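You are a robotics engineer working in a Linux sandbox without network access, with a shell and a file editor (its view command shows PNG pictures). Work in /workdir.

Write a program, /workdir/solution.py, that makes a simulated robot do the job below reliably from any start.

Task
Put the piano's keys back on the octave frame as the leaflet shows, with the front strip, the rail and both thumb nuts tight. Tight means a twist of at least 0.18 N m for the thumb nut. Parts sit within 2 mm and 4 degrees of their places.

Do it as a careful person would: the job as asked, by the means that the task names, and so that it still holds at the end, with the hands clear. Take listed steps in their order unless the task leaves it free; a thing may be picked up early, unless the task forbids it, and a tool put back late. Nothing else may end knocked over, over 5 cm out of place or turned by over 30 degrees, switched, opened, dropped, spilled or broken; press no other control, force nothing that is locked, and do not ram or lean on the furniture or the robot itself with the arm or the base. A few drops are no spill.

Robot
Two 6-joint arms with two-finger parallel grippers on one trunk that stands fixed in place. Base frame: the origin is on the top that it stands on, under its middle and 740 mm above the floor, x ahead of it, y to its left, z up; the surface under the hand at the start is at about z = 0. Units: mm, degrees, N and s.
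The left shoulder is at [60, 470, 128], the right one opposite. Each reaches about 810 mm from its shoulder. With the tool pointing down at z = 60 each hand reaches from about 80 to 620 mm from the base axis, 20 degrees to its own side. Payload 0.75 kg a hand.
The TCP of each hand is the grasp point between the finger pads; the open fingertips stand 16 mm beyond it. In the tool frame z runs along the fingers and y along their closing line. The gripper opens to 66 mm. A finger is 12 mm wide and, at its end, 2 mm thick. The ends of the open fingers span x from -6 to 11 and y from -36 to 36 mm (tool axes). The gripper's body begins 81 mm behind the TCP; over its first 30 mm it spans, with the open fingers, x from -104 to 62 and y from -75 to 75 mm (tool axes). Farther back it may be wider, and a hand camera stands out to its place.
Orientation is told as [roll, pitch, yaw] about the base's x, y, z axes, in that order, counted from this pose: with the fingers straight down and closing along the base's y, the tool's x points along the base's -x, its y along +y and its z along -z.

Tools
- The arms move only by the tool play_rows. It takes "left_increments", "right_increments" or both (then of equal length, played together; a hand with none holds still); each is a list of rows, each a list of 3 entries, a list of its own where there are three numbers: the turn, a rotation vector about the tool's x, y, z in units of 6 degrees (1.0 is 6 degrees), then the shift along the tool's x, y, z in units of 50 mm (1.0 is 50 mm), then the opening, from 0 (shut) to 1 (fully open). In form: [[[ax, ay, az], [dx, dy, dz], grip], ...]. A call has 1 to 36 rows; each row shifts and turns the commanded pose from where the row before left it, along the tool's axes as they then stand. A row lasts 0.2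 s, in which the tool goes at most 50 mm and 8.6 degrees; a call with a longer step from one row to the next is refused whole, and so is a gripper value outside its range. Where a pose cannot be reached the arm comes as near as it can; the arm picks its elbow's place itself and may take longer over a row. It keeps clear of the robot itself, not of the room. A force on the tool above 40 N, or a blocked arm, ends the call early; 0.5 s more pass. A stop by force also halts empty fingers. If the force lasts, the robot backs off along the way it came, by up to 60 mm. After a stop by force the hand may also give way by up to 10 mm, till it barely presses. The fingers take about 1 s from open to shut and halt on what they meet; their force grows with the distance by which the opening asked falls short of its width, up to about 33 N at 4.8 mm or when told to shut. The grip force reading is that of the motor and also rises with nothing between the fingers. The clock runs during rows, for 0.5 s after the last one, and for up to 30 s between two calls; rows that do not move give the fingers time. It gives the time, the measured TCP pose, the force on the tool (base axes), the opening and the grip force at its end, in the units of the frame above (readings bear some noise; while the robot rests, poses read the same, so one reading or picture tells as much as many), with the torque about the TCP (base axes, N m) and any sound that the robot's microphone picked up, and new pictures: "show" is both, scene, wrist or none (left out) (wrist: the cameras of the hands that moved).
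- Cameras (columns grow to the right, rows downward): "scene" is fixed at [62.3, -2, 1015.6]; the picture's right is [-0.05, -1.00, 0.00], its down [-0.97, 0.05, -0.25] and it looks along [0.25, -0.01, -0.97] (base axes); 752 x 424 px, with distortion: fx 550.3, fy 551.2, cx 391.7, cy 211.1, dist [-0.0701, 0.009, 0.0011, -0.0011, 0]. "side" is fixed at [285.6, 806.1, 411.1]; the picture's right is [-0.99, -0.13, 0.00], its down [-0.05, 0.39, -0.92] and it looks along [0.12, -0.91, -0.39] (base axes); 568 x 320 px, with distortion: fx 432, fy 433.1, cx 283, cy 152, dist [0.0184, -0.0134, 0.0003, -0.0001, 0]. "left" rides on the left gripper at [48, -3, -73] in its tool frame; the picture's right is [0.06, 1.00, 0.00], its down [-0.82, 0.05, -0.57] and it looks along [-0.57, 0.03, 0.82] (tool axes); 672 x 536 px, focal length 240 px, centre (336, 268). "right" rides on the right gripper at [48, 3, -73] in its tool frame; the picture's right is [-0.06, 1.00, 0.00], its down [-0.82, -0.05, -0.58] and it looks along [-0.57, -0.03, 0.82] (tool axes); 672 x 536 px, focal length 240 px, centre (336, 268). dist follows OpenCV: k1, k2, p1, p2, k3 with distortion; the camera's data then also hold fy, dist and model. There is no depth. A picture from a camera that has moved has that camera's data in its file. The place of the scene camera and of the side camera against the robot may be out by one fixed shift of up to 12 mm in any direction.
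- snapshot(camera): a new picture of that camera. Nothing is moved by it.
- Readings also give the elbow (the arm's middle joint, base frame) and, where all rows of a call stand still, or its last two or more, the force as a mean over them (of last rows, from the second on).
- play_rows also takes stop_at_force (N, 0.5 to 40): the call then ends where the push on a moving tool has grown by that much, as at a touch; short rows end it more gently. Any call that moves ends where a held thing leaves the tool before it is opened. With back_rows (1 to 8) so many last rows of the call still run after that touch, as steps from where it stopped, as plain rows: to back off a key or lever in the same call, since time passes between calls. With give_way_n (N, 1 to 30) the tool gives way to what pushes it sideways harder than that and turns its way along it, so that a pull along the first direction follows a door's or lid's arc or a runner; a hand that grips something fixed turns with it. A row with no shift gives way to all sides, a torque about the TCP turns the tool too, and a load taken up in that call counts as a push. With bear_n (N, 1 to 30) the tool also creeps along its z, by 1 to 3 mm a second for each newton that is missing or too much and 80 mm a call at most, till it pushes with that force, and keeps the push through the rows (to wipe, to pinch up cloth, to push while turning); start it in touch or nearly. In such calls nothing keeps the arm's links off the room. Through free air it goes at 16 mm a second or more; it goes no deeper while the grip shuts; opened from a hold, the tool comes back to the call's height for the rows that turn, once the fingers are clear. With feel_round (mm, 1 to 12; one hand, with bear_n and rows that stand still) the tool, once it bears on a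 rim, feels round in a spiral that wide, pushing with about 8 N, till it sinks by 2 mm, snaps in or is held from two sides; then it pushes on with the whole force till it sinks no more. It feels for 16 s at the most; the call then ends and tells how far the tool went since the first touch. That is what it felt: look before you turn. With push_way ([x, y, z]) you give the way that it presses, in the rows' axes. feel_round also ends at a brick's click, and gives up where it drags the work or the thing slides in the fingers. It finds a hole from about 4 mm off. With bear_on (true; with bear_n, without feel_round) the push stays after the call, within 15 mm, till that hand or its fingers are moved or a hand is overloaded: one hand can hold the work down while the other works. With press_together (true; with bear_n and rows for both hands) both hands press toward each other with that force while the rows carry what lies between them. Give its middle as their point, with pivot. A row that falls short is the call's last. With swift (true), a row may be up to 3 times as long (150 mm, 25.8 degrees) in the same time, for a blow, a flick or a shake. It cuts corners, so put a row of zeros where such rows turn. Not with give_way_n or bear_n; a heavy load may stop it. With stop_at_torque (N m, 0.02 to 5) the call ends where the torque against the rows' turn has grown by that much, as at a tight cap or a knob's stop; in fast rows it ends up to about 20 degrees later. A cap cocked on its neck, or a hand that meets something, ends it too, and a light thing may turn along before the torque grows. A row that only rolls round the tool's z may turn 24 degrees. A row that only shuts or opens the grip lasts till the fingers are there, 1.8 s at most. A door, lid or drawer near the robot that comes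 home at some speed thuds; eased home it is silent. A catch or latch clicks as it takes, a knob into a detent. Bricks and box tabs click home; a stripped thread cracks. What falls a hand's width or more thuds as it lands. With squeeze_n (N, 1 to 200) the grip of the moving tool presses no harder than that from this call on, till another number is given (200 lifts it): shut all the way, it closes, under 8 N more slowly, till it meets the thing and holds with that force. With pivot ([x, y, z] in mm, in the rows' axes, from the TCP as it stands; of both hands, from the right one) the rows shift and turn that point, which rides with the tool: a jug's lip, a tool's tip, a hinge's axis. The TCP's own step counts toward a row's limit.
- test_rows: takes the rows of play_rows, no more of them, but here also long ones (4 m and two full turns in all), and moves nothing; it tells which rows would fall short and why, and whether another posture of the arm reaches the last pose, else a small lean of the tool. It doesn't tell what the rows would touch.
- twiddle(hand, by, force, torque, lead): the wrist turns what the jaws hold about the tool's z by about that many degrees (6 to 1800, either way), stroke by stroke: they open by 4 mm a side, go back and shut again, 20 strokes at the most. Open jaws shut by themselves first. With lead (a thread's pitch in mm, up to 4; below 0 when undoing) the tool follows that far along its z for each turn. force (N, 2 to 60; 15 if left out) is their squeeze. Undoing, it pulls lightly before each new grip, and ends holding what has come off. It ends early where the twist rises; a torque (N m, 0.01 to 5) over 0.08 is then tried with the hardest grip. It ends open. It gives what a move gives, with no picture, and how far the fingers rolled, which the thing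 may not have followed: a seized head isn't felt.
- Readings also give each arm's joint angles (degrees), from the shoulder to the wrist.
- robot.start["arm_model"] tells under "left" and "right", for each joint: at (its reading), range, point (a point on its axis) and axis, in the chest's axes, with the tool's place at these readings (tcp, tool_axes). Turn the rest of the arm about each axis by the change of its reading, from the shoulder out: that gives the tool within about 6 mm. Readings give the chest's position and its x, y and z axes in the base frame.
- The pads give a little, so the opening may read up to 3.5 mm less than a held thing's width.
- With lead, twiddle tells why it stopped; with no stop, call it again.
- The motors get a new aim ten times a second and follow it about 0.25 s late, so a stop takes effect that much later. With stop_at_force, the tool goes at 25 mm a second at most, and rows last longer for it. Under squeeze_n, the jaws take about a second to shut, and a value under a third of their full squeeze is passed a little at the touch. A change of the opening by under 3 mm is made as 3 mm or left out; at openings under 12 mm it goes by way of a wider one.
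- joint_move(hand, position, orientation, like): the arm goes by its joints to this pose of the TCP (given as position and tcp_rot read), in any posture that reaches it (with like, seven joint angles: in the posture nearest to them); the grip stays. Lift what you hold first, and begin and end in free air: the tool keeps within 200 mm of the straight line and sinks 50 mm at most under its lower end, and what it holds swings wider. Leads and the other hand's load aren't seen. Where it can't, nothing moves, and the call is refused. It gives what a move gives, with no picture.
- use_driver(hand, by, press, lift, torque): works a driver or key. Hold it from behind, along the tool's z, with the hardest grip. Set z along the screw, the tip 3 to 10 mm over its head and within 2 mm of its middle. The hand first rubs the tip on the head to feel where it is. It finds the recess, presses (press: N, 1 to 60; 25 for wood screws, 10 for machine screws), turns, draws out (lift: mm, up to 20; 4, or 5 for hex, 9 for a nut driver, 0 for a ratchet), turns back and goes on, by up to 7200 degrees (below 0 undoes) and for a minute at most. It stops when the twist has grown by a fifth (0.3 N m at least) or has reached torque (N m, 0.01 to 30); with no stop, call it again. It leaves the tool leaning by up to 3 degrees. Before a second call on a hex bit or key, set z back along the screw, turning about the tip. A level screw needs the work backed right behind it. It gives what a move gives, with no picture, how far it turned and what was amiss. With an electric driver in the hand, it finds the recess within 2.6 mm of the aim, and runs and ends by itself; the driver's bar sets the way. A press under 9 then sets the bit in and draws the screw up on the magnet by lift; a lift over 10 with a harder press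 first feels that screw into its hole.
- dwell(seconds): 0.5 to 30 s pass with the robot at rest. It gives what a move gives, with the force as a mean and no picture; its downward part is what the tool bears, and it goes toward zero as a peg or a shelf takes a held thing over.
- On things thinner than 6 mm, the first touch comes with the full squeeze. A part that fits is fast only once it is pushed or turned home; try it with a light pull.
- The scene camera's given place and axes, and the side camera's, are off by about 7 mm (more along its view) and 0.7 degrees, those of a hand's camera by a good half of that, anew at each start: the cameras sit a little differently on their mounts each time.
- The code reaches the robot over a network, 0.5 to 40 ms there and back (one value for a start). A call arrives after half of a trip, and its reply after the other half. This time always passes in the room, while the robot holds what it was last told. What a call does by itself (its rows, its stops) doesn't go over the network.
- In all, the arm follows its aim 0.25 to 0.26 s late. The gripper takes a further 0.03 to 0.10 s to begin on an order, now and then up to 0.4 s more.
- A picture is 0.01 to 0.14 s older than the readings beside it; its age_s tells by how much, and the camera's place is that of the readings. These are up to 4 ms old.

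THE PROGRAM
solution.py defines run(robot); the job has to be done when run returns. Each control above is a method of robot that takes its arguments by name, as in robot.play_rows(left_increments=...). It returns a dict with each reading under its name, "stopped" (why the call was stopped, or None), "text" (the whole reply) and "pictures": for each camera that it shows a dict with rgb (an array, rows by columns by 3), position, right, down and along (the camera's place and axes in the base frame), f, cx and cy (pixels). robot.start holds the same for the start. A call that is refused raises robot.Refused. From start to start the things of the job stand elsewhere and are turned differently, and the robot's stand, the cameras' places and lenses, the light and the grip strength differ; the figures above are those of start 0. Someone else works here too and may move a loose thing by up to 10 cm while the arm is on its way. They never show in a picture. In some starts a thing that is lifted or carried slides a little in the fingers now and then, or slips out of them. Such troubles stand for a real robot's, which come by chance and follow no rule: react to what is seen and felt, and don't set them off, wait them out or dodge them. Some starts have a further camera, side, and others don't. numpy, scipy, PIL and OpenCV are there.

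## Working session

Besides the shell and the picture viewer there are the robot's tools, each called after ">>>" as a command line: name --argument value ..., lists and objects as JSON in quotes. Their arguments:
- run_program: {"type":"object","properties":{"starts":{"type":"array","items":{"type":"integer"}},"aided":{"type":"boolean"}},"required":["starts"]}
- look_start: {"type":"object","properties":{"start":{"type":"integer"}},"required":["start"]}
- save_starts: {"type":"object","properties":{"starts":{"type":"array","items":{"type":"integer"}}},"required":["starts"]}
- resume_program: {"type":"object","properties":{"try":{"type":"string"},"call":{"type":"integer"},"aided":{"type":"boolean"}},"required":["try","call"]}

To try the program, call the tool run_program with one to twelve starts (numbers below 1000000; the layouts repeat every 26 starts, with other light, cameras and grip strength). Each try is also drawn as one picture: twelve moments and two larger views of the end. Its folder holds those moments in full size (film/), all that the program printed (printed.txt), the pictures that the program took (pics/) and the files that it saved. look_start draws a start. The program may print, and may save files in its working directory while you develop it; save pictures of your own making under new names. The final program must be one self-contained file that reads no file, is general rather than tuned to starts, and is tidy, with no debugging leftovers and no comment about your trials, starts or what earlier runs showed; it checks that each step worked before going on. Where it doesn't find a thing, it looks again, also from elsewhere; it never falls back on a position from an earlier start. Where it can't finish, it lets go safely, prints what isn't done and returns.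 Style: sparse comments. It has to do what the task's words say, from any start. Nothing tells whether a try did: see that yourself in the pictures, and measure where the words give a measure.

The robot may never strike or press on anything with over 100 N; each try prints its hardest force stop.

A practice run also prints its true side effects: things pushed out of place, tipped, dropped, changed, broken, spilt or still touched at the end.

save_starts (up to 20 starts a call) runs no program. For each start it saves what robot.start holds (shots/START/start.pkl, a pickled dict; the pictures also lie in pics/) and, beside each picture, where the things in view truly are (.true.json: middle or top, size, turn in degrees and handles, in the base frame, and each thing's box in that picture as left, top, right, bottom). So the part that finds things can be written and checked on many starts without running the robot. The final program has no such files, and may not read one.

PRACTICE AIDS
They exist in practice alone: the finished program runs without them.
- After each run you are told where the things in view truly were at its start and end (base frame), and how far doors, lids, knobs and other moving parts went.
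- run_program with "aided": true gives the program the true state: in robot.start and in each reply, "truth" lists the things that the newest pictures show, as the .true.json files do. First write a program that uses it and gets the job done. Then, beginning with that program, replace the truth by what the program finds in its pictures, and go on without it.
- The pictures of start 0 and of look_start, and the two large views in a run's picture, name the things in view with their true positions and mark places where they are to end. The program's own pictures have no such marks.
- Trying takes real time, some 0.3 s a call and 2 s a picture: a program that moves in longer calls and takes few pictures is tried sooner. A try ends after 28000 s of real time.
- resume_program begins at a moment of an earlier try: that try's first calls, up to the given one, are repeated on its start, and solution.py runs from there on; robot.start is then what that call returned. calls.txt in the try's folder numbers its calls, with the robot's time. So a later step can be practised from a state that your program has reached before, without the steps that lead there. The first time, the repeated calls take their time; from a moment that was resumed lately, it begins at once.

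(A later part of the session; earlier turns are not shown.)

```bash
cd /workdir && ls && wc -l src/*.py && cat build.sh && cat dev/full.py && cat dev/wrap.py
```

```text
__pycache__
build.sh
dev
ex.py
kin.py
piano.py
pics
runs
shots
solution.py
src
start0
tmp
  249 src/a_geometry.py
  186 src/b_arm.py
  183 src/c_view.py
  164 src/d_scene.py
  151 src/e_search.py
  103 src/f_plan.py
  336 src/g_job.py
 1372 total
#!/bin/sh
cat /workdir/src/[a-z]_*.py > /workdir/piano.py
import sys,os;sys.path.insert(0,'/workdir/dev')
from wrap import *
def run(robot): main(robot)
"""dev wrapper: logs everything to log.txt, dumps the scene before/after each fit, prints little"""
import sys,pickle,time,traceback,builtins,re;sys.path.insert(0,'/workdir')
import piano
from piano import *
np.set_printoptions(precision=1,suppress=True,linewidth=220,floatmode='fixed')
class Log:
    f=None;calls=0;t=0;fits=None;brief=''
def log(*a):
    print(f'[{Log.calls}]',*a,file=Log.f,flush=True)
class Proxy:
    def __init__(s,r): s._r=r;s.start=r.start;s.Refused=r.Refused
    def __getattr__(s,n):
        def f(**k):
            Log.calls+=1;o=getattr(s._r,n)(**k);Log.t=o.get('t',Log.t)
            if n=='play_rows':
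                side='left' if 'left_increments' in k else 'right'
                extra=[l for l in o['text'].split('\n') if not re.match(r't:|left_|right_|chest|(left|right) joints allow|$',l)]
                if (o['stopped'] or extra) and 'torque grew' not in str(o['stopped']): log('  !!',o['stopped'],extra)
                Log.force=np.array(o[side+'_force']);Log.grip=o[side+'_gripper_force']
                if 'stop_at_torque' in k: Log.torque=o[side+'_torque'][2]
            elif n!='snapshot': log(n,k,o['stopped'],[l for l in o['text'].split('\n') if not re.match(r'left_|right_|chest',l)],o.get(k.get('hand','')+'_position'),o.get(k.get('hand','')+'_force'))
            return o
        return f
def state(sc,extra=()):
    ps=list(sc.parts)+[p for p in extra if p not in sc.parts and p is not sc.frame]
    car=lambda p: None if p.carrier is None else 'frame' if p.carrier is sc.frame else p.carrier.side
    return dict(frame=sc.frame.place.copy(),mat=sc.mat,green=sc.green[::50].copy(),doubt=sc.doubt.copy(),n=len(sc.parts),parts=[(p.kind,p.place.copy(),car(p)) for p in ps],
        arms=[{k:copy.copy(v) for k,v in vars(a).items() if k!='robot'} for a in sc.arms]),ps
def install_hooks():
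    fit0=Scene.fit
    def fit(sc,view,free=None,things=None,frame_shift=(0,0,0),**k):
        k['frame_shift']=frame_shift
        s,ps=state(sc,things or ());t=time.time();m=fit0(sc,view,free,things,**k)
        if k.get('learn',True):
            idx=lambda p: -1 if p is sc.frame else ps.index(p)
            pickle.dump(dict(call=Log.calls,side=view.arm.side,before=s,after=state(sc,things or ())[0],free={idx(p):v for p,v in (free or {}).items()},things=things and [idx(p) for p in things],k=k,match={idx(p):v for p,v in m.items()}),Log.fits);Log.fits.flush()
            main=[p for p in ps if p.carrier is view.arm or p in (free or {})]
            Log.last=f"fr {m.get(sc.frame,0):.2f} "+' '.join(f'{p.kind} {m.get(p,0):.2f}'+(f' hand {apply(inv(p.place),TIP)} {angles(p.place@DOWN)}' if p.carrier is view.arm else '') for p in main)
            if not any(p.carrier is view.arm for p in main) or free: log(' fit',view.arm.side[0],Log.last,view.arm.pose[:3,3],'off',view.arm.offset,'F',sc.frame.pose[:2,3],round(heading(sc.frame.pose),1),f'{time.time()-t:.1f}s')
        return m
    Scene.fit=fit
    play0=Arm.play
    def play(a,aims,*x,**k):
        q0,c0=a.q.copy(),a.command.copy()
        try: return play0(a,aims,*x,**k)
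        finally: pickle.dump((Log.calls,a.side,q0,c0,np.array(aims),a.q.copy(),a.lag.copy(),a.offset.copy(),a.gap,Log.force),Log.moves);Log.moves.flush()
    Arm.play=play
    def note(job,part,*a): log('  ',part.kind,*[str(np.round(x,2) if isinstance(x,float) else x).replace('\n','') for x in a],'|',Log.last,'fz',Log.force[2])
    Job.note=note
    roll0=Arm.roll
    def roll(a,angle,*x,**k):
        q=a.q[5];o=roll0(a,angle,*x,**k)
        if k: log('   roll',angle,k,'turned',round(a.sign*(q-a.q[5])),o[-200:][16:70],'gap',a.gap,'tq',Log.torque,'grip',Log.grip)
        return o
    Arm.roll=roll
    def trace(name,tag):
        f0=getattr(Job,name)
        def f(job,*a,**k):
            log(name,*[getattr(x,'side',None) or getattr(x,'kind',None) or (x if isinstance(x,(str,tuple)) else '') for x in a],f't={Log.t:.0f}');Log.brief+=tag
            try: return f0(job,*a,**k)
            except Trouble as e:
                if not getattr(e,'seen',0): e.seen=1;log('TROUBLE in',name,e);Log.brief+=f'<{Log.calls}:{e}>'
                raise
        setattr(Job,name,f)
    for n,t in dict(survey='s',pick='p',put_down='d',lower='L',tighten='T',check='c',press='P',install=' ').items():
        if hasattr(Job,n): trace(n,t)
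    i0=Job.install
    def install(job,*a,**k):
        pickle.dump((Log.calls,state(job.scene)[0],job.busy and job.busy.side),open(f'state_{Log.calls}.pkl','wb'))
        Log.brief+='|'+str(a[0]);return i0(job,*a,**k)
    Job.install=install
def restore(sc,s):
    for a,d in zip(sc.arms,s['arms']): vars(a).update(copy.deepcopy(d))
    sc.frame.place,sc.mat,sc.doubt=s['frame'].copy(),s['mat'],s['doubt'].copy();ps=[];sc.green=s.get('green',sc.green)
    for k,T,c in s['parts']:
        p=Part(k,T.copy());p.carrier={None:None,'frame':sc.frame,'left':sc.arms[0],'right':sc.arms[1]}[c];ps.append(p)
    sc.parts=ps[:s['n']];return ps
def resumed(robot,run,call):
    d='/workdir/runs/'+run;now=robot.start;robot.start=pickle.load(open(d+'/start.pkl','rb'));pickle.dump(robot.start,open('start.pkl','wb'))
    job=Job(robot);Log.calls,s,busy=pickle.load(open(f'{d}/state_{call}.pkl','rb'));restore(job.scene,s)
    job.busy=next((a for a in job.arms if a.side==busy),None);return job
def resumed_fit(robot,run,call):
    d='/workdir/runs/'+run;robot.start=pickle.load(open(d+'/start.pkl','rb'));pickle.dump(robot.start,open('start.pkl','wb'))
    job=Job(robot);f=open(d+'/fits.pkl','rb');rec=None
    while 1:
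        try: r=pickle.load(f)
        except Exception: break
        if r['call']==call: rec=r
    restore(job.scene,rec['after']);Log.calls=call;Log.force=np.zeros(3)
    job.busy=next(a for a in job.arms if a.side==rec['side']);return job
def main(robot,body=None):
    Log.f=open('log.txt','w');Log.fits=open('fits.pkl','wb');Log.moves=open('moves.pkl','wb');install_hooks();t=time.time()
    pickle.dump({k:v for k,v in robot.start.items()},open('start.pkl','wb'))
    piano.print=lambda *a: log('PRINT',*a)
    try: (body or piano.run)(Proxy(robot))
    except Exception: log(traceback.format_exc());print(traceback.format_exc()[-150:])
    print(Log.brief,f'calls {Log.calls} t {Log.t:.0f} real {time.time()-t:.0f}')
```

```bash
cd /workdir && cat src/g_job.py
```

```text
# ---------------------------------------------------------------- the job

# Where the left hand looks from: x, y, z and pitch. The right hand's places mirror these.
LOOKOUTS = (280, 130, 300, 0), (215, 270, 250, 0), (300, 60, 230, 0), (350, 260, 290, -12), (220, 400, 230, 0)
FINGER_LOOKOUTS = (70, 230, 150, 25), (40, 200, 120, 30), (60, 150, 110, 25)
PARKED = 220, 330, 200, 0
THREAD = 5.8     # how high over its seat a nut's thread takes
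STROKE = 320
MOVED = 8, 8, 0.1, 0.05, 0.05, 4


# The strip and the rail go in with the end under the camera first.
TILTS = {'strip': 1.9, 'rail': 1.3}


def gates(kind):
    """Where a part meets something on its way down: x on the part, the height over its seat,
    the best x and y, and the leeway in x and y."""
    back_pin, front_pin, keys = BACK_PIN_TOP - FELT_TOP, FRONT_PIN_TOP - FELT_TOP, SHAPES['C'].high[2]
    slot, stud = BLOCK_TOP - PLATE_TOP, STUD_TOP - RAIL_TOP
    return np.array({
        'black': [(0, back_pin, 0, 0, 0.9, 0.8), (-130, keys, 0, 0, 9, 0.6), (-110, front_pin, 0, 0, 9, 0.8)],
        'white': [(0, back_pin, 0, 0, 0.9, 0.8), (-180, keys, 0, -1.2, 9, 1.7), (-165, front_pin, 0, -0.2, 9, 0.8)],
        'strip': [(-103, slot, 3, 0, 2, 0.8), (103, slot, -0.8, 0, 1.1, 0.9)],
        'rail': [(-STUD_Y, stud + 12, 0, 0, 0.7, 0.7), (STUD_Y, stud + 12, 0, 0, 9, 0.7)],
        'nut': [(0, stud, 0, 0, 0.7, 0.7)]}['white' if kind in WHITES else kind], float)


class Job:
    def __init__(self, robot):
        self.robot = robot
        self.arms = [Arm(robot, side) for side in ('left', 'right')]
        self.scene = Scene(self.arms)
        self.frame = self.scene.frame
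        self.busy = None

    # ---- moving

    def load(self, arm):
        return next((p for p in self.scene.parts if p.carrier is arm), None)

    def travel(self, arm, goal, **how):
        """Up, across and down. Near the trunk the hand does not turn."""
        if self.busy not in (None, arm):
            other, self.busy = self.busy, None
            self.go(other, PARKED)
        self.busy = arm
        load = self.load(arm)
        points = apply(load.place, load.shape.points) if load else TIP[None]
        ends = []
        for T in (arm.pose, goal):
            T = shift(z=max(CARRY - apply(T, points)[:, 2].min(), 0)) @ T
            ends.append([T] + [shift(x=200 - T[0, 3]) @ T] * bool(norm(T[:2, 3]) < 190))
        way = [arm.drawn_in(T) for T in ends[0] + ends[1][::-1]] + [goal]
        arm.move(*[T for T, before in zip(way, [arm.pose] + way) if T is goal or norm(T - before) > 0.1], **how)

    def go(self, arm, lookout, **how):
        x, y, z, pitch = lookout
        self.travel(arm, shift(x, arm.sign * y, z) @ turn(y=pitch) @ DOWN, **how)

    # ---- looking

    def view(self, arm):
        return View(arm, self.robot.snapshot(camera=arm.side)['pictures'][arm.side])

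    def calibrate(self, arm):
        for lookout in FINGER_LOOKOUTS:
            self.go(arm, lookout, gap=FULL_GAP)
            if calibrate_mount(self.view(arm)):
                return

    def survey(self, arm, lookout):
        self.go(arm, lookout, gap=FULL_GAP)
        view = self.view(arm)
        match = self.scene.mat and self.scene.fit(view)
        if match and match.get(self.frame, 1) > GOOD_MATCH or find_frame(self.scene, view):
            find_mat(self.scene, view)
            find_parts(self.scene, view)

    def prepare(self):
        self.busy = self.arms[1]
        for arm in self.arms:
            self.calibrate(arm)
            for lookout in LOOKOUTS[:2]:
                self.survey(arm, lookout)

    def locate(self, kind, seat):
        """The loose part of this kind that lies nearest to the seat."""
        goal = apply(self.frame.pose @ seat, SHAPES[kind].centre)
        for lookout, arm in itertools.product(LOOKOUTS[2:] + LOOKOUTS[:2], self.arms):
            loose = [p for p in self.scene.parts if p.kind == kind and p.carrier is None]
            if loose:
                return min(loose, key=lambda p: norm(p.centre - goal))
            self.survey(arm, lookout)
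        raise Lost('it is nowhere to be seen')

    def sight(self, arm, part, spreads):
        """Measures a loose part from close by."""
        view = self.view(arm)
        built = [self.frame] + [p for p in self.scene.parts if p.carrier is self.frame]
        if all(self.scene.fit(v, {part: spreads}).get(part, 0) < GOOD_MATCH for v in (view, view.without(built))):
            self.scene.parts.remove(part)
            find_parts(self.scene, view, 170)
            raise Trouble('it is not where it was')
        kind = part.kind
        name_keys(self.scene, view)
        if part.kind != kind:
            raise Trouble('it is another key')

    def watch(self, arm, part, spreads=HELD):
        """Measures the held part. Returns whether the frame was made out as well."""
        view = self.view(arm)
        match = self.scene.fit(view, {part: spreads}, rough=spreads is not HELD)
        if match.get(part, 0) < 0.7 or match.get(self.frame, 0) < GOOD_MATCH:
            match = self.scene.fit(view, {part: SLID})
        if match.get(part, 0) < GOOD_MATCH:
            raise Trouble('the held part is not as expected')
        return match.get(self.frame, 0) > GOOD_MATCH

    def sight_seat(self, arm, part, spreads=HELD):
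        if not self.watch(arm, part, spreads):
            raise Trouble('the frame is not where it was')

    # ---- handling

    def straddle(self, arm, part, grip):
        """Brings the open fingers down round the part. Returns whether they got there."""
        gap, depth = opening_for(self.scene, part.pose @ grip, part)[0], HOLDS[part.kind][2]
        arm.move(*(shift(z=depth + z) @ part.pose @ grip for z in (30, 14)), gap=gap)
        self.sight(arm, part, LYING)
        arm.move(shift(z=depth + 14) @ part.pose @ grip, part.pose @ grip, step=12)
        for _ in range(4):
            self.sight(arm, part, LYING)
            tip = apply(arm.pose, TIP)
            miss = apply(part.pose @ grip, TIP) - tip
            if (abs(miss @ arm.pose[:3, :3]) < [3.5, 3, 2]).all():
                return True
            if miss[2] > 2:
                break
            arm.steer(tip, 0.8 * miss, 0, max(-miss[2], 0))
        return False

    def pick(self, arm, part, grip):
        width = HOLDS[part.kind][0]
        self.travel(arm, shift(z=55) @ part.pose @ grip, gap=width + 16)
        self.sight(arm, part, MOVED)
        if not any(self.straddle(arm, part, grip) for _ in range(3)):
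            raise Trouble('the fingers do not get round it')
        arm.set_fingers(0, squeeze_n=200)
        if not width - 4 < arm.gap < width + 2:
            raise Trouble('the fingers missed it')
        if part.pose[2, 3] < MAT_TOP + 3:
            part.home = part.pose
        part.attach(arm)
        # The pads square the part up.
        across = part.place[:3, 1] * np.sign(part.place[1, 1])
        part.place = nudged(part.place, np.r_[0, 0, 0, np.degrees(np.cross(across, [0, 1, 0]))], TIP)
        part.place[1, 3] = 0

    def let_go(self, arm, part, carrier, place):
        arm.set_fingers(HOLDS[part.kind][0] + 7)
        part.carrier, part.place = carrier, place
        arm.move(shift(z=45) @ arm.pose, step=10)

    def put_down(self, arm, part, spot, careful=True):
        self.travel(arm, shift(z=30) @ spot @ inv(part.place))
        for spreads, height in (JUST_TAKEN, 8), (HELD, -0.5):
            if careful:
                self.watch(arm, part, spreads)
            arm.move(shift(z=height) @ spot @ inv(part.place), step=6, touching=height < 0)
        self.let_go(arm, part, None, shift(*(part.pose - spot)[:2, 3]) @ spot)

    def lower(self, arm, part, seat, bias):
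        """Steers the part down through its gates. Returns whether it got through."""
        table = gates(part.kind)
        marks, levels, aims, leeway = table[:, :1] * [1, 0, 0], table[:, 1], table[:, 2:4] + bias, table[:, 4:]
        stance = pose(marks[0]) @ shift(*aims[0]) @ turn(y=-TILTS.get(part.kind, 0)) @ pose(-marks[0])

        def tool_at(height):
            return shift(z=height) @ self.frame.pose @ seat @ stance @ inv(part.place)

        def misses():
            off = apply(inv(self.frame.pose @ seat) @ part.pose, marks) - marks
            return off[:, 2], off[:, :2] - aims

        self.travel(arm, tool_at(levels[0] + 24))
        self.sight_seat(arm, part, JUST_TAKEN)
        for _ in range(3):
            arm.move(tool_at(levels[0] + 24), tool_at(levels[0] + 9), step=12)
            self.sight_seat(arm, part)
            if abs(misses()[1][0]).max() < 2.2:
                break
        gap = HOLDS[part.kind][0] + 7
        floor = next(h for h in range(99) if finger_room(self.scene, tool_at(h), gap, part) > 0.4)
        if part.kind == 'nut':
            floor = THREAD
        strain, held = arm.strain, part.place
        for _ in range(25):
            heights, off = misses()
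            clearance = heights - levels
            ahead = clearance > -2.5
            astray = ahead & (abs(off) > leeway).any(1)
            self.note(part, heights, off[[0, -1]].ravel(), arm.strain - strain, floor)
            if not ahead.any() or (heights[0] < floor + 0.7 and not astray.any()):
                arm.steer(part.centre, (0, 0), 0, max(heights[0] - floor, 0))
                return True
            if norm((arm.strain - strain) / [5, 5, 12]) > 1 or abs(angles(part.place @ inv(held))[1]) > 2.5:
                return False
            drop = min(4 + max(clearance[ahead].min() - 2, 0), heights[0] - floor,
                       (clearance - 2)[astray & (clearance > -1)].min(initial=99))
            drop = drop * (drop > 0.7)
            along = off[np.where(ahead, clearance, 99).argmin(), 0] * (0.7 if ahead[0] or part.kind == 'strip' else 0.2)
            across = off[:, 1] * np.where(ahead, 0.7, 0.2)
            span = marks[-1, 0] - marks[0, 0]
            yaw = np.degrees((across[0] - across[-1]) / span) if span else 0
            aside = -(self.frame.pose @ seat)[:3, :2] @ [along, across[0]]
            arm.steer(apply(part.pose, marks[0]), aside, yaw, drop)
            self.sight_seat(arm, part)
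        return False

    def note(self, *a):
        pass

    def insert(self, arm, part, seat):
        for bias in (0, 0), (0, 0), (1.2, 0), (-1.2, 0), (0, 0.9), (0, -0.9):
            if self.lower(arm, part, seat, bias):
                return
        raise Trouble('it does not go down')

    def regrip(self, arm, nut, seat, squeeze):
        """Opens, winds the wrist back and shuts on the middle of the nut. Returns the nut's height over its seat."""
        arm.set_fingers(44)
        arm.roll(arm.sign * arm.command[5] - STROKE / 2)
        for _ in range(4):
            self.scene.fit(self.view(arm), {nut: ON_STUD, self.frame: NUDGED})
            off = nut.pose[:3, 3] - apply(arm.pose, [1.5, 0, 0])
            drop = arm.pose[2, 3] - (RAIL_TOP + FINGER_TIP + 4.5)
            self.note(nut, off[:2], drop, nut.place[2, 3] - seat[2, 3])
            if norm(off[:2]) < 1.8 and abs(drop) < 2.5:
                break
            arm.steer(arm.pose[:3, 3], 0.8 * off, 0, drop * (abs(drop) > 1))
        arm.set_fingers(0, squeeze_n=squeeze)
        return nut.place[2, 3] - seat[2, 3]

    def tighten(self, arm, nut, seat):
        """Spins the nut down with a light grip, and twists it tight with the hardest."""
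        nut.carrier, nut.place = self.frame, shift(z=THREAD) @ seat
        twists = [0.24, 0.22, 0.2, 0.19]
        for stroke in range(14):
            if self.regrip(arm, nut, seat, 14) > THREAD - 1.5 and stroke > 3:
                break
            if arm.roll(STROKE, stop_at_torque=0.08) and self.regrip(arm, nut, seat, 200) < 2.5:
                if 'torque' in arm.roll(48, step=3, stop_at_torque=twists.pop(0)):
                    return True
                if not twists:
                    break
        return False

    def check(self, arm, part, seat):
        """A part that is not in its seat counts as loose again."""
        ends = gates(part.kind)[:, :1] * [1, 0, 0]
        for spreads in JUST_SEATED, ASKEW, ASKEW:
            part.place = seat
            match = self.scene.fit(self.view(arm), {part: spreads}).get(part, 0)
            off = apply(inv(seat) @ part.place, ends) - ends
            self.note(part, 'check', round(match, 2), off)
            if match > GOOD_MATCH and (off < [2.5, 3, 5]).all() and (off > [-2.5, -3, -8]).all():
                part.place = seat
                return
            if spreads is ASKEW and match > GOOD_MATCH:
                part.attach(None)
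                break
            arm.move(arm.drawn_in(shift(z=25) @ arm.pose))
        else:
            self.scene.parts.remove(part)
        raise Trouble('it is not in its seat')

    def advance(self, kind, seat):
        """Takes a part of this kind one step nearer to the seat. Returns whether it is there."""
        part = self.locate(kind, seat)
        arm, grip, goal, final = plan(self.scene, part, seat)
        self.pick(arm, part, grip)
        if not final:
            self.put_down(arm, part, goal)
            return False
        seat = min(alike(kind, seat), key=lambda T: norm(self.frame.pose @ T - goal))
        self.insert(arm, part, seat)
        if kind == 'nut' and not self.tighten(arm, part, seat):
            print('A thumb nut may not be tight.')
        self.let_go(arm, part, self.frame, seat)
        self.check(arm, part, seat)
        return True

    def free_hand(self):
        """Lays down what the busy hand holds. Returns whether it held or had lost anything."""
        arm = self.busy
        part = self.load(arm)
        if part and arm.gap < HOLDS[part.kind][0] - 4:
            self.scene.parts.remove(part)
        elif part:
            spots = (T for spot in [part.home, *table_spots(self.scene, part)]
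                     for T in within_reach(arm, alike(part.kind, spot), inv(part.place), 1))
            self.put_down(arm, part, next(spots, part.home), careful=False)
        if arm.opening == 0:
            arm.set_fingers(arm.gap + 8)
        return part is not None

    def install(self, kind, seat):
        reason = 'too many tries'
        for _ in range(10):
            try:
                if self.free_hand():
                    self.survey(self.busy, LOOKOUTS[0])
                if self.advance(kind, seat):
                    return
            except Lost:
                raise
            except Trouble as trouble:
                reason = trouble
        raise Trouble(reason)


def run(robot):
    job, to_do = Job(robot), seats()
    try:
        job.prepare()
        while to_do:
            job.install(*to_do[0][1:])
            to_do.pop(0)
    except Trouble as trouble:
        print(f'Stopped at the {to_do[0][0]}: {trouble}. Not in place:', ', '.join(name for name, *_ in to_do))
    try:
        job.free_hand()
        job.go(job.busy, PARKED)
    except Trouble as trouble:
        print(f'The hands are not clear: {trouble}.')
```

```bash
cd /workdir && cat src/a_geometry.py src/b_arm.py
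```

```text
"""Puts a piano octave back together with two arms and their hand cameras.

A model of the frame and the parts is fitted to the edges in each picture. That
gives the parts' poses and the arms' true joint angles, and steers each part onto
its pins. Units: mm and degrees.
"""
import copy
import itertools

import cv2
import numpy as np
from scipy.linalg import block_diag
from scipy.optimize import linear_sum_assignment
from scipy.spatial.transform import Rotation


class Trouble(Exception):
    """A step did not work out."""


class Lost(Trouble):
    """A thing is not to be found, so trying again is of no use."""


# ---------------------------------------------------------------- poses

def pose(p=(0, 0, 0), rotation=np.eye(3)):
    T = np.eye(4)
    T[:3, :3], T[:3, 3] = rotation, p
    return T


def shift(x=0.0, y=0.0, z=0.0):
    return pose((x, y, z))


def rotvec(v):
    return Rotation.from_rotvec(v, degrees=True).as_matrix()


def turn(x=0.0, y=0.0, z=0.0):
    return pose(rotation=rotvec((x, y, z)))


def angles(rotation):
    return Rotation.from_matrix(rotation[:3, :3]).as_rotvec(degrees=True)


def heading(T):
    return np.degrees(np.arctan2(T[1, 0], T[0, 0]))


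def apply(T, points):
    return np.asarray(points, float) @ T[:3, :3].T + T[:3, 3]


def nudged(T, twist, centre):
    """T shifted, and turned about centre, along the base axes."""
    return pose(centre + twist[:3], rotvec(twist[3:])) @ pose(-centre) @ T


inv, norm = np.linalg.inv, np.linalg.norm
DOWN = turn(y=180)


# ---------------------------------------------------------------- the things

# Colour, and how much its hue and its lightness vary.
PAINTS = {
    'mat': (50, 84, 55, 0.1, 0.45), 'table': (115, 150, 185, 0.06, 0.3),
    'finger': (55, 55, 58, 0.07, 0.5), 'felt': (145, 42, 45, 0.18, 0.35),
    'plate': (80, 77, 80, 0.06, 0.45), 'plate side': (32, 30, 30, 0.1, 0.3),
    'wood': (226, 205, 162, 0.05, 0.17), 'wood side': (125, 104, 62, 0.1, 0.3),
    'white': (233, 233, 226, 0.045, 0.16), 'white side': (155, 155, 150, 0.06, 0.3),
    'black': (50, 49, 48, 0.07, 0.3), 'hole': (45, 35, 20, 0.1, 0.4),
    'black front': (95, 90, 65, 0.2, 0.5), 'gloss': (95, 90, 65, 0.2, 0.5),
    'brass': (135, 103, 6, 0.2, 0.35), 'brass side': (70, 60, 5, 0.2, 0.35),
    'brown': (150, 100, 72, 0.11, 0.4), 'brown side': (85, 47, 17, 0.1, 0.3),
    'steel': (180, 182, 178, 0.05, 0.3), 'rail': (80, 77, 81, 0.06, 0.45), 'bore': (45, 45, 45, 0.1, 0.4),
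    'C': (200, 70, 70, 0.1, 0.2), 'D': (230, 145, 95, 0.1, 0.2), 'E': (222, 195, 75, 0.1, 0.2),
    'F': (90, 162, 95, 0.1, 0.2), 'G': (75, 112, 190, 0.1, 0.2), 'A': (125, 85, 172, 0.1, 0.2),
    'B': (215, 155, 185, 0.1, 0.2)}
PAINT = {name: i for i, name in enumerate(PAINTS)}
COLOURS = np.log(np.array(list(PAINTS.values()))[:, :3] + 25.0)
DISTINCT = ~np.eye(len(PAINTS), dtype=bool)
for first, second in [('wood', 'wood side'), ('white side', 'wood side'), ('mat', 'plate side'), ('mat', 'brass side'),
                      *(('gloss', name) for name in PAINTS if name != 'black')]:
    DISTINCT[PAINT[first], PAINT[second]] = DISTINCT[PAINT[second], PAINT[first]] = False
# Edges between dark paints are often lost in gloss or shade, so they say less about a match.
TELLING = np.where(np.maximum.outer(COLOURS.max(1), COLOURS.max(1)) > np.log(160), 1, 0.3)
for name in 'plate', 'rail':
    TELLING[PAINT[name], PAINT['plate side']] = TELLING[PAINT['plate side'], PAINT[name]] = 0.1
# Gloss and shade can turn the contrast of these edges either way.
EITHER_WAY = np.zeros_like(DISTINCT)
for name in 'bore', 'plate', 'wood', 'wood side', 'black':
    EITHER_WAY[PAINT['rail'], PAINT[name]] = EITHER_WAY[PAINT[name], PAINT['rail']] = True
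PLATE, WOOD, WHITE = ('plate', 'plate side'), ('wood', 'wood side'), ('white', 'white side')


class Shape:
    """Boxes (x0, x1, y0, y1, z0, z1) and upright cylinders (x, y, r, z0, z1),
    each followed by the paints of its top and its sides."""

    def __init__(self, boxes, cylinders=()):
        self.boxes = np.sort(np.reshape([b[:6] for b in boxes], (-1, 3, 2)), axis=2)
        self.cylinders = np.reshape([c[:5] for c in cylinders], (-1, 5))
        self.paints = np.array([[PAINT[p] for p in s[-2:]] for s in (*boxes, *cylinders)])
        solids = [self.box_edges(box) for box in self.boxes] + [self.rims(*c) for c in self.cylinders]
        self.solids = [edges[:, :3] for edges in solids]
        self.points, self.ways, lengths = np.split(np.vstack(solids), [3, 6], axis=1)
        # Points with low lots are used first, so short edges get more than their share.
        self.lots = np.arange(len(lengths)) * 0.618034 % 1 * np.where(lengths[:, 0] < 30, 0.45, 1)
        self.low, self.high = self.points.min(0), self.points.max(0)
        self.centre = (self.low + self.high) / 2

    @staticmethod
    def box_edges(box):
        """Rows of point, direction and length of its edge."""
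        rows = []
        for axis, length in enumerate(np.ptp(box, axis=1)):
            lines = list(box)
            lines[axis] = np.linspace(*box[axis], 2 * int(length / 1.2) + 3)[1::2]
            points = np.moveaxis(np.stack(np.meshgrid(*lines, indexing='ij'), -1), axis, 2).reshape(-1, 3)
            rows.append(np.c_[points, np.tile([*np.eye(3)[axis], length], (len(points), 1))])
        return np.vstack(rows)

    @staticmethod
    def rims(x, y, r, *levels):
        a = np.tile(np.linspace(0, 2 * np.pi, int(5 * r) + 2, endpoint=False), 2)
        return np.c_[x + r * np.cos(a), y + r * np.sin(a), np.repeat(levels, len(a) // 2),
                     -np.sin(a), np.cos(a), 0 * a, 6.3 * r + 0 * a]

    def cast(self, T, eye, rays):
        """Depth and paint of what each ray meets, with the shape at pose T."""
        depth, paint = np.full(len(rays), np.inf), np.zeros(len(rays), int)
        eye, rays = apply(inv(T), eye), rays @ T[:3, :3]
        rays = np.where(abs(rays) < 1e-9, 1e-9, rays)
        a, b = (self.low - 0.2 - eye) / rays, (self.high + 0.2 - eye) / rays
        near = np.minimum(a, b).max(1) < np.maximum(a, b).min(1)
        if not near.any():
            return depth, paint
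        d = rays[near].T
        a, b = ((self.boxes[..., k] - eye)[..., None] / d for k in (0, 1))
        enter, leave = np.minimum(a, b), np.maximum(a, b).min(1)
        x, y, r, z0, z1 = (self.cylinders - [*eye[:2], 0, eye[2], eye[2]]).T[..., None]
        slope, middle = d[0] ** 2 + d[1] ** 2, d[0] * x + d[1] * y
        half = np.sqrt(np.maximum(middle ** 2 - slope * (x * x + y * y - r * r), 0))
        wall = np.vstack([enter[:, :2].max(1), (middle - half) / slope])
        lid = np.vstack([enter[:, 2], np.minimum(z0 / d[2], z1 / d[2])])
        leave = np.vstack([leave, np.minimum((middle + half) / slope, np.maximum(z0 / d[2], z1 / d[2]))])
        hit = np.maximum(wall, lid)
        hit[(hit >= leave) | (hit < 0)] = np.inf
        first = hit.argmin(0), np.arange(d.shape[1])
        depth[near] = hit[first]
        sideways = wall[first] > lid[first]
        if abs(T[2, 1]) > 0.7:
            sideways = ~sideways
        paint[near] = self.paints[first[0], sideways.astype(int)]
        return depth, paint

    def distance(self, points):
        """From the nearest of these points."""
        p = points[:, None]
        x, y, r, z0, z1 = self.cylinders.T
        to_boxes = np.maximum(self.boxes[..., 0] - p, p - self.boxes[..., 1])
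        to_cylinders = np.dstack([np.hypot(p[..., 0] - x, p[..., 1] - y) - r,
                                  np.maximum(z0 - p[..., 2], p[..., 2] - z1)])
        return min(norm(d.clip(0), axis=2).min(initial=np.inf) for d in (to_boxes, to_cylinders))


# Frame coordinates: x to the back, y to the left, z from the table.
MAT_TOP, PLATE_TOP, FELT_TOP, BACK_PIN_TOP, FRONT_PIN_TOP = 12.0, 25.7, 36.2, 63.7, 46.5
BLOCK_TOP, POST_TOP, RAIL_TOP, STUD_TOP = 47.9, 57.0, 70.5, 82.5
BACK_PINS_X, STUD_X, STUD_Y, SLOT_X = 93.1, 66.3, 104.0, -102.8
NOTES = 'C', 'C#', 'D', 'D#', 'E', 'F', 'F#', 'G', 'G#', 'A', 'A#', 'B'
PIN_Y = dict(zip(NOTES, [75.2 - 14.1 * i for i in range(5)] + [5 - 13.41 * i for i in range(7)]))
WHITES = 'CDEFGAB'
HEAD_Y = {note: (3 - i) * 23.5 - PIN_Y[note] for i, note in enumerate(WHITES)}
DOT_X = -168.6


def frame_shape():
    boxes = [(-113.1, 113.9, -117.7, 117.7, MAT_TOP, PLATE_TOP, *PLATE)]
    cylinders = []
    for x in (-71.45, -16.5, 93.3):
        boxes += [(x - 10.9, x + 10.9, -85.7, 85.7, PLATE_TOP, 34.2, *WOOD),
                  (x - 8.75, x + 8.75, -84.7, 84.7, 34.2, FELT_TOP, 'felt', 'felt')]
    for s in (-1, 1):
        boxes += [(x0, x1, s * y0, s * y1, PLATE_TOP, BLOCK_TOP, *PLATE) for x0, x1, y0, y1 in
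                  ((-112.4, -88.3, 106.6, 115.7), (-112.4, -110, 96.4, 106.6), (-95.6, -88.3, 96.4, 106.6))]
        cylinders += [(STUD_X, s * STUD_Y, 8.5, PLATE_TOP, POST_TOP, *PLATE),
                      (STUD_X, s * STUD_Y, 3, POST_TOP, STUD_TOP, 'steel', 'steel')]
    return Shape(boxes, cylinders)


def white_shape(note):
    """Like every key, with its origin under the hole for the back pin."""
    y, w = HEAD_Y[note], 6.6 if note in 'CDE' else 6.3
    return Shape([(-184.7, -134.5, y - 11.3, y + 11.3, 0, 18.2, *WOOD),
                  (-134.5, 15, -w, w, 0, 18.2, *WOOD),
                  (-185.7, -184.7, y - 11.3, y + 11.3, 0, 18.2, *WHITE),
                  (-186.2, -134.5, y - 11.3, y + 11.3, 18.2, 19.8, *WHITE),
                  (-134.5, -44.9, -w, w, 18.2, 19.8, *WHITE)],
                 [(0, 0, 2.25, 18, 18.22, 'hole', 'hole'), (DOT_X, y, 8.3, 19.6, 19.82, note, note)])


SHAPES = {note: white_shape(note) for note in WHITES}
SHAPES.update(
    frame=frame_shape(),
    black=Shape([(-132.8, 15, -6.3, 6.3, 0, 18.2, *WOOD),
                 (-132.8, -47.1, -6.6, 6.6, 18.2, 18.3, 'gloss', 'gloss'),
                 (-132.8, -127.7, -5.5, 5.5, 18.3, 18.4, 'black front', 'black front'),
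                 (-127.7, -47.1, -4.45, 4.45, 18.3, 31.2, 'black', 'gloss')],
                [(0, 0, 2.25, 18, 18.22, 'hole', 'hole')]),
    strip=Shape([(-105.8, 105.8, -5.8, 5.8, 0, 25.8, 'brown', 'brown side')]),
    rail=Shape([(-116, 116, -14, 14, 2, 14.1, 'rail', 'plate side')],
               [(x, 0, 3.8, 13.9, 14.12, 'bore', 'bore') for x in (-STUD_Y, STUD_Y)]),
    nut=Shape([], [(0, 0, 7.5, 0, 6.6, 'brass side', 'brass side'), (0, 0, 13.8, 6.6, 17, 'brass', 'brass side'),
                   (0, 0, 12.5, 17, 18, 'brass', 'brass'), (0, 0, 3.2, 17.8, 18.02, 'hole', 'hole')]))
PINS = Shape([(x - 2, x + 2, -78, 78, FELT_TOP, top, 'steel', 'steel')
              for x, top in ((-71.4, FRONT_PIN_TOP), (-16.4, FRONT_PIN_TOP), (BACK_PINS_X, BACK_PIN_TOP))])


class Part:
    def __init__(self, kind, place):
        self.kind = kind
        self.place = place      # its pose in the base, or in its carrier
        self.carrier = None     # an arm or the frame
        self.home = None        # where it last lay flat
        self.misfits = np.zeros(len(WHITES))    # how unlike each white key it has looked

    @property
    def shape(self):
        return SHAPES[self.kind]

    @property
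    def pose(self):
        return self.place if self.carrier is None else self.carrier.pose @ self.place

    @property
    def centre(self):
        return apply(self.pose, self.shape.centre)

    def attach(self, carrier):
        T = self.pose
        self.carrier = carrier
        self.place = T if carrier is None else inv(carrier.pose) @ T


# ---------------------------------------------------------------- the arms

FINGER_TIP, FULL_GAP = 16.0, 66.0
TIP = np.array([5, 0, FINGER_TIP])
JOINTS = [0, 1, 3, 4, 5, 6]
EASY_POSTURE = 40, 10, 80, 0, 90, 40
JOINT_MARGIN = np.array([4, 3, 3, 4, 3, 3])
STRAIGHTEST_ELBOW = 18
DEAD_BAND = 0.25, 0.55, 0.4, 0.15, 0.15, 0.2


def camera_pose(picture):
    axes = np.array([picture['right'], picture['down'], picture['along']]).T
    return pose(picture['position'], Rotation.from_matrix(axes).as_matrix())


class Arm:
    """One arm. Poses are true ones: those of the joint readings plus their offsets."""

    def __init__(self, robot, side):
        self.robot, self.side = robot, side
        self.sign = 1 if side == 'left' else -1
        start = robot.start
        model = start['arm_model'][side]
        self.chest = pose(start['chest position'], np.array(start['chest axes']).T)
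        self.axes, self.pivots, self.zero, self.limits = (
            np.array(model[key], float)[JOINTS] for key in ('axis', 'point', 'at', 'range'))
        self.limits[2, 0] = STRAIGHTEST_ELBOW
        self.axes /= norm(self.axes, axis=1, keepdims=True)
        self.home = pose(model['tcp'], Rotation.from_matrix(np.array(model['tool_axes']).T).as_matrix())
        self.offset = np.zeros(6)
        self.read(start)
        self.command = self.q.copy()
        self.opening = 1.0
        self.read_mount = inv(self.forward(self.q)[0]) @ camera_pose(start['pictures'][side])
        self.mount = self.read_mount
        self.last_seen = self.pose
        # Each joint stops short of its aim by a sag, and by a dead band against its way.
        self.lag = np.c_[np.zeros(6), DEAD_BAND]
        self.lag_doubt = np.tile(np.diag([0.1, 0.03]), (6, 1, 1))

    def forward(self, q):
        """The tool's pose, and its shift and turn for a degree of each joint."""
        T, axes, pivots = self.chest, [], []
        for axis, pivot, R in zip(self.axes, self.pivots, rotvec(self.axes * (q - self.zero)[:, None])):
            axes.append(T[:3, :3] @ axis)
            pivots.append(apply(T, pivot))
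            T = T @ pose(pivot - R @ pivot, R)
        T = T @ self.home
        return T, np.c_[np.radians(np.cross(axes, T[:3, 3] - pivots)), axes].T

    def inverse(self, goal, q):
        q = np.array(q, float)
        for _ in range(40):
            T, J = self.forward(q)
            step = np.linalg.solve(J, np.r_[goal[:3, 3] - T[:3, 3], angles(goal @ inv(T))])
            size = abs(step).max()
            q += step * min(1, 15 / max(size, 1e-9))
            if size < 1e-3:
                return q
        return None

    def read(self, reply):
        R = Rotation.from_euler('xyz', reply[self.side + '_tcp_rot'], degrees=True).as_matrix()
        q = np.array(reply[self.side + '_joint angles'])[JOINTS]
        fine = self.inverse(pose(reply[self.side + '_position'], R) @ DOWN, q)
        self.q = q if fine is None else fine
        self.gap = reply[self.side + '_finger_gap']

    @property
    def pose(self):
        return self.forward(self.q + self.offset)[0]

    @property
    def strain(self):
        """How far the command lies beyond the tool."""
        return (self.forward(self.command)[0] - self.forward(self.q)[0])[:3, 3]

    def reach(self, goal, margins=1):
        """The joint readings that put the tool at this pose, or None."""
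        q = self.inverse(goal, EASY_POSTURE)
        if q is None:
            return None
        q = (q - self.offset + 180) % 360 - 180
        room = np.minimum(q - self.limits[:, 0], self.limits[:, 1] - q)
        return q if (room > JOINT_MARGIN * margins).all() else None

    def drawn_in(self, T):
        """The pose, shifted toward the shoulder till the arm reaches it."""
        inward = np.r_[self.pivots[0, :2] - T[:2, 3], 0]
        tries = (pose(inward / norm(inward) * distance) @ T for distance in range(0, 80, 4))
        return next((U for U in tries if self.reach(U) is not None), T)

    def move(self, *goals, step=30, **how):
        """Takes the tool along straight lines through these poses, and eases into the last."""
        path = [self.q]
        for goal in goals:
            first, last = path[-1], self.reach(goal)
            if last is None:
                raise Trouble(f'the {self.side} arm cannot reach {goal[:3, 3].round()}')
            start = self.forward(first + self.offset)[0][:3, 3]
            count = int(max(norm(goal[:3, 3] - start) / step, norm(last - first) / 10)) + 1
            shares = np.arange(1, count + 1) / count
            if goal is goals[-1]:
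                shares = np.r_[0, shares][:-1]
                shares = np.r_[shares[1:], 1 - (1 - shares[-1]) * np.array([0.6, 0.3, 0.1, 0])]
            for t in shares:
                q = first + t * (last - first) + self.offset
                T = pose(start + t * (goal[:3, 3] - start), self.forward(q)[0][:3, :3])
                straight = self.inverse(T, q)
                path.append((q if straight is None else straight) - self.offset)
        return self.follow(path[1:], **how)

    def follow(self, path, touching=False, **how):
        """Aims beyond each posture of the path by the joints' lag, and learns that lag."""
        start, way, aims = self.q, np.zeros(6), []
        for before, q in zip([start] + path, path):
            way = np.clip(way + (q - before) / 0.05, -1, 1)
            aims.append(q + self.lag[:, 0] + self.lag[:, 1] * way)
        reply = self.play(aims + aims[-1:], **how)
        self.lag_doubt += np.diag([1e-3 + (norm(self.q - start) / 60) ** 2, 1e-4])
        if not touching:
            beyond = self.command - self.q - self.lag[:, 0]
            way = np.where((abs(way) < 1) & (abs(beyond) > self.lag[:, 1]), np.sign(beyond), way)
            h = np.c_[np.ones(6), way]
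            surprise = self.command - self.q - (h * self.lag).sum(1)
            spread = np.einsum('jab,jb->ja', self.lag_doubt, h)
            gain = spread / ((h * spread).sum(1, keepdims=True) + 0.006) * (abs(way[:, None]) == 1)
            self.lag += gain * surprise[:, None]
            self.lag[:, 1] = self.lag[:, 1].clip(0.03, 1.2)
            self.lag_doubt -= gain[:, :, None] * spread[:, None]
        return reply

    def play(self, aims, gap=None, **how):
        self.opening = self.opening if gap is None else gap / FULL_GAP
        rows, T = [], self.forward(self.command)[0]
        for aim in aims:
            goal = self.forward(aim)[0]
            parts = int(max(norm(angles(inv(T) @ goal)) / 8.4, norm(goal[:3, 3] - T[:3, 3]) / 48)) + 1
            for left in range(parts, 0, -1):
                step = inv(T) @ goal
                turning, shifting = angles(step) / left, step[:3, 3] / left
                rows.append([(turning / 6).tolist(), (shifting / 50).tolist(), self.opening])
                T = T @ pose(shifting, rotvec(turning))
        reply = self.send(rows, **how)
        self.command = aims[-1]
        return reply

    def send(self, rows, **how):
        for i in range(0, len(rows), 36):
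            try:
                reply = self.robot.play_rows(**{self.side + '_increments': rows[i:i + 36]}, **how)
            except self.robot.Refused as refusal:
                raise Trouble(f'a move was refused: {refusal}')
            self.read(reply)
            if reply['stopped'] or 'out of reach' in reply['text']:
                self.command = self.q.copy()
                raise Trouble(f'the {self.side} arm stopped: {reply["stopped"] or "out of reach"}')
        return reply

    def roll(self, angle, step=22, **how):
        """Turns the tool about its z by the last joint alone. Returns why it stopped early, if it did."""
        count = int(abs(angle) / step) + 1
        aim = self.command - [0, 0, 0, 0, 0, self.sign * angle]
        try:
            self.send([[[0, 0, float(angle / count / 6)], [0, 0, 0], self.opening]] * count, **how)
        except Trouble as trouble:
            self.play([np.r_[aim[:5], self.q[5]]])
            return str(trouble)
        self.command = aim
        return ''

    def steer(self, point, aside, yaw, drop=0.0):
        """A small step down. The wrist alone, whose joints stick least, adds a shift of the
        point and a turn about it."""
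        tool, J = self.forward(self.q + self.offset)
        moves = J[:3] + np.radians(np.cross(J[3:].T, point - tool[:3, 3])).T
        step = np.linalg.solve(J, [0, 0, -drop, 0, 0, 0])
        step[3:] += np.linalg.solve(np.vstack([moves[:2], J[5]])[:, 3:], [*aside[:2], yaw])
        count = int(abs(drop) / 4) + 1
        self.play([self.command + step * (i + 1) / count for i in range(count)])

    def set_fingers(self, gap, **how):
        self.play([self.command] * 2, gap=gap, **how)
```

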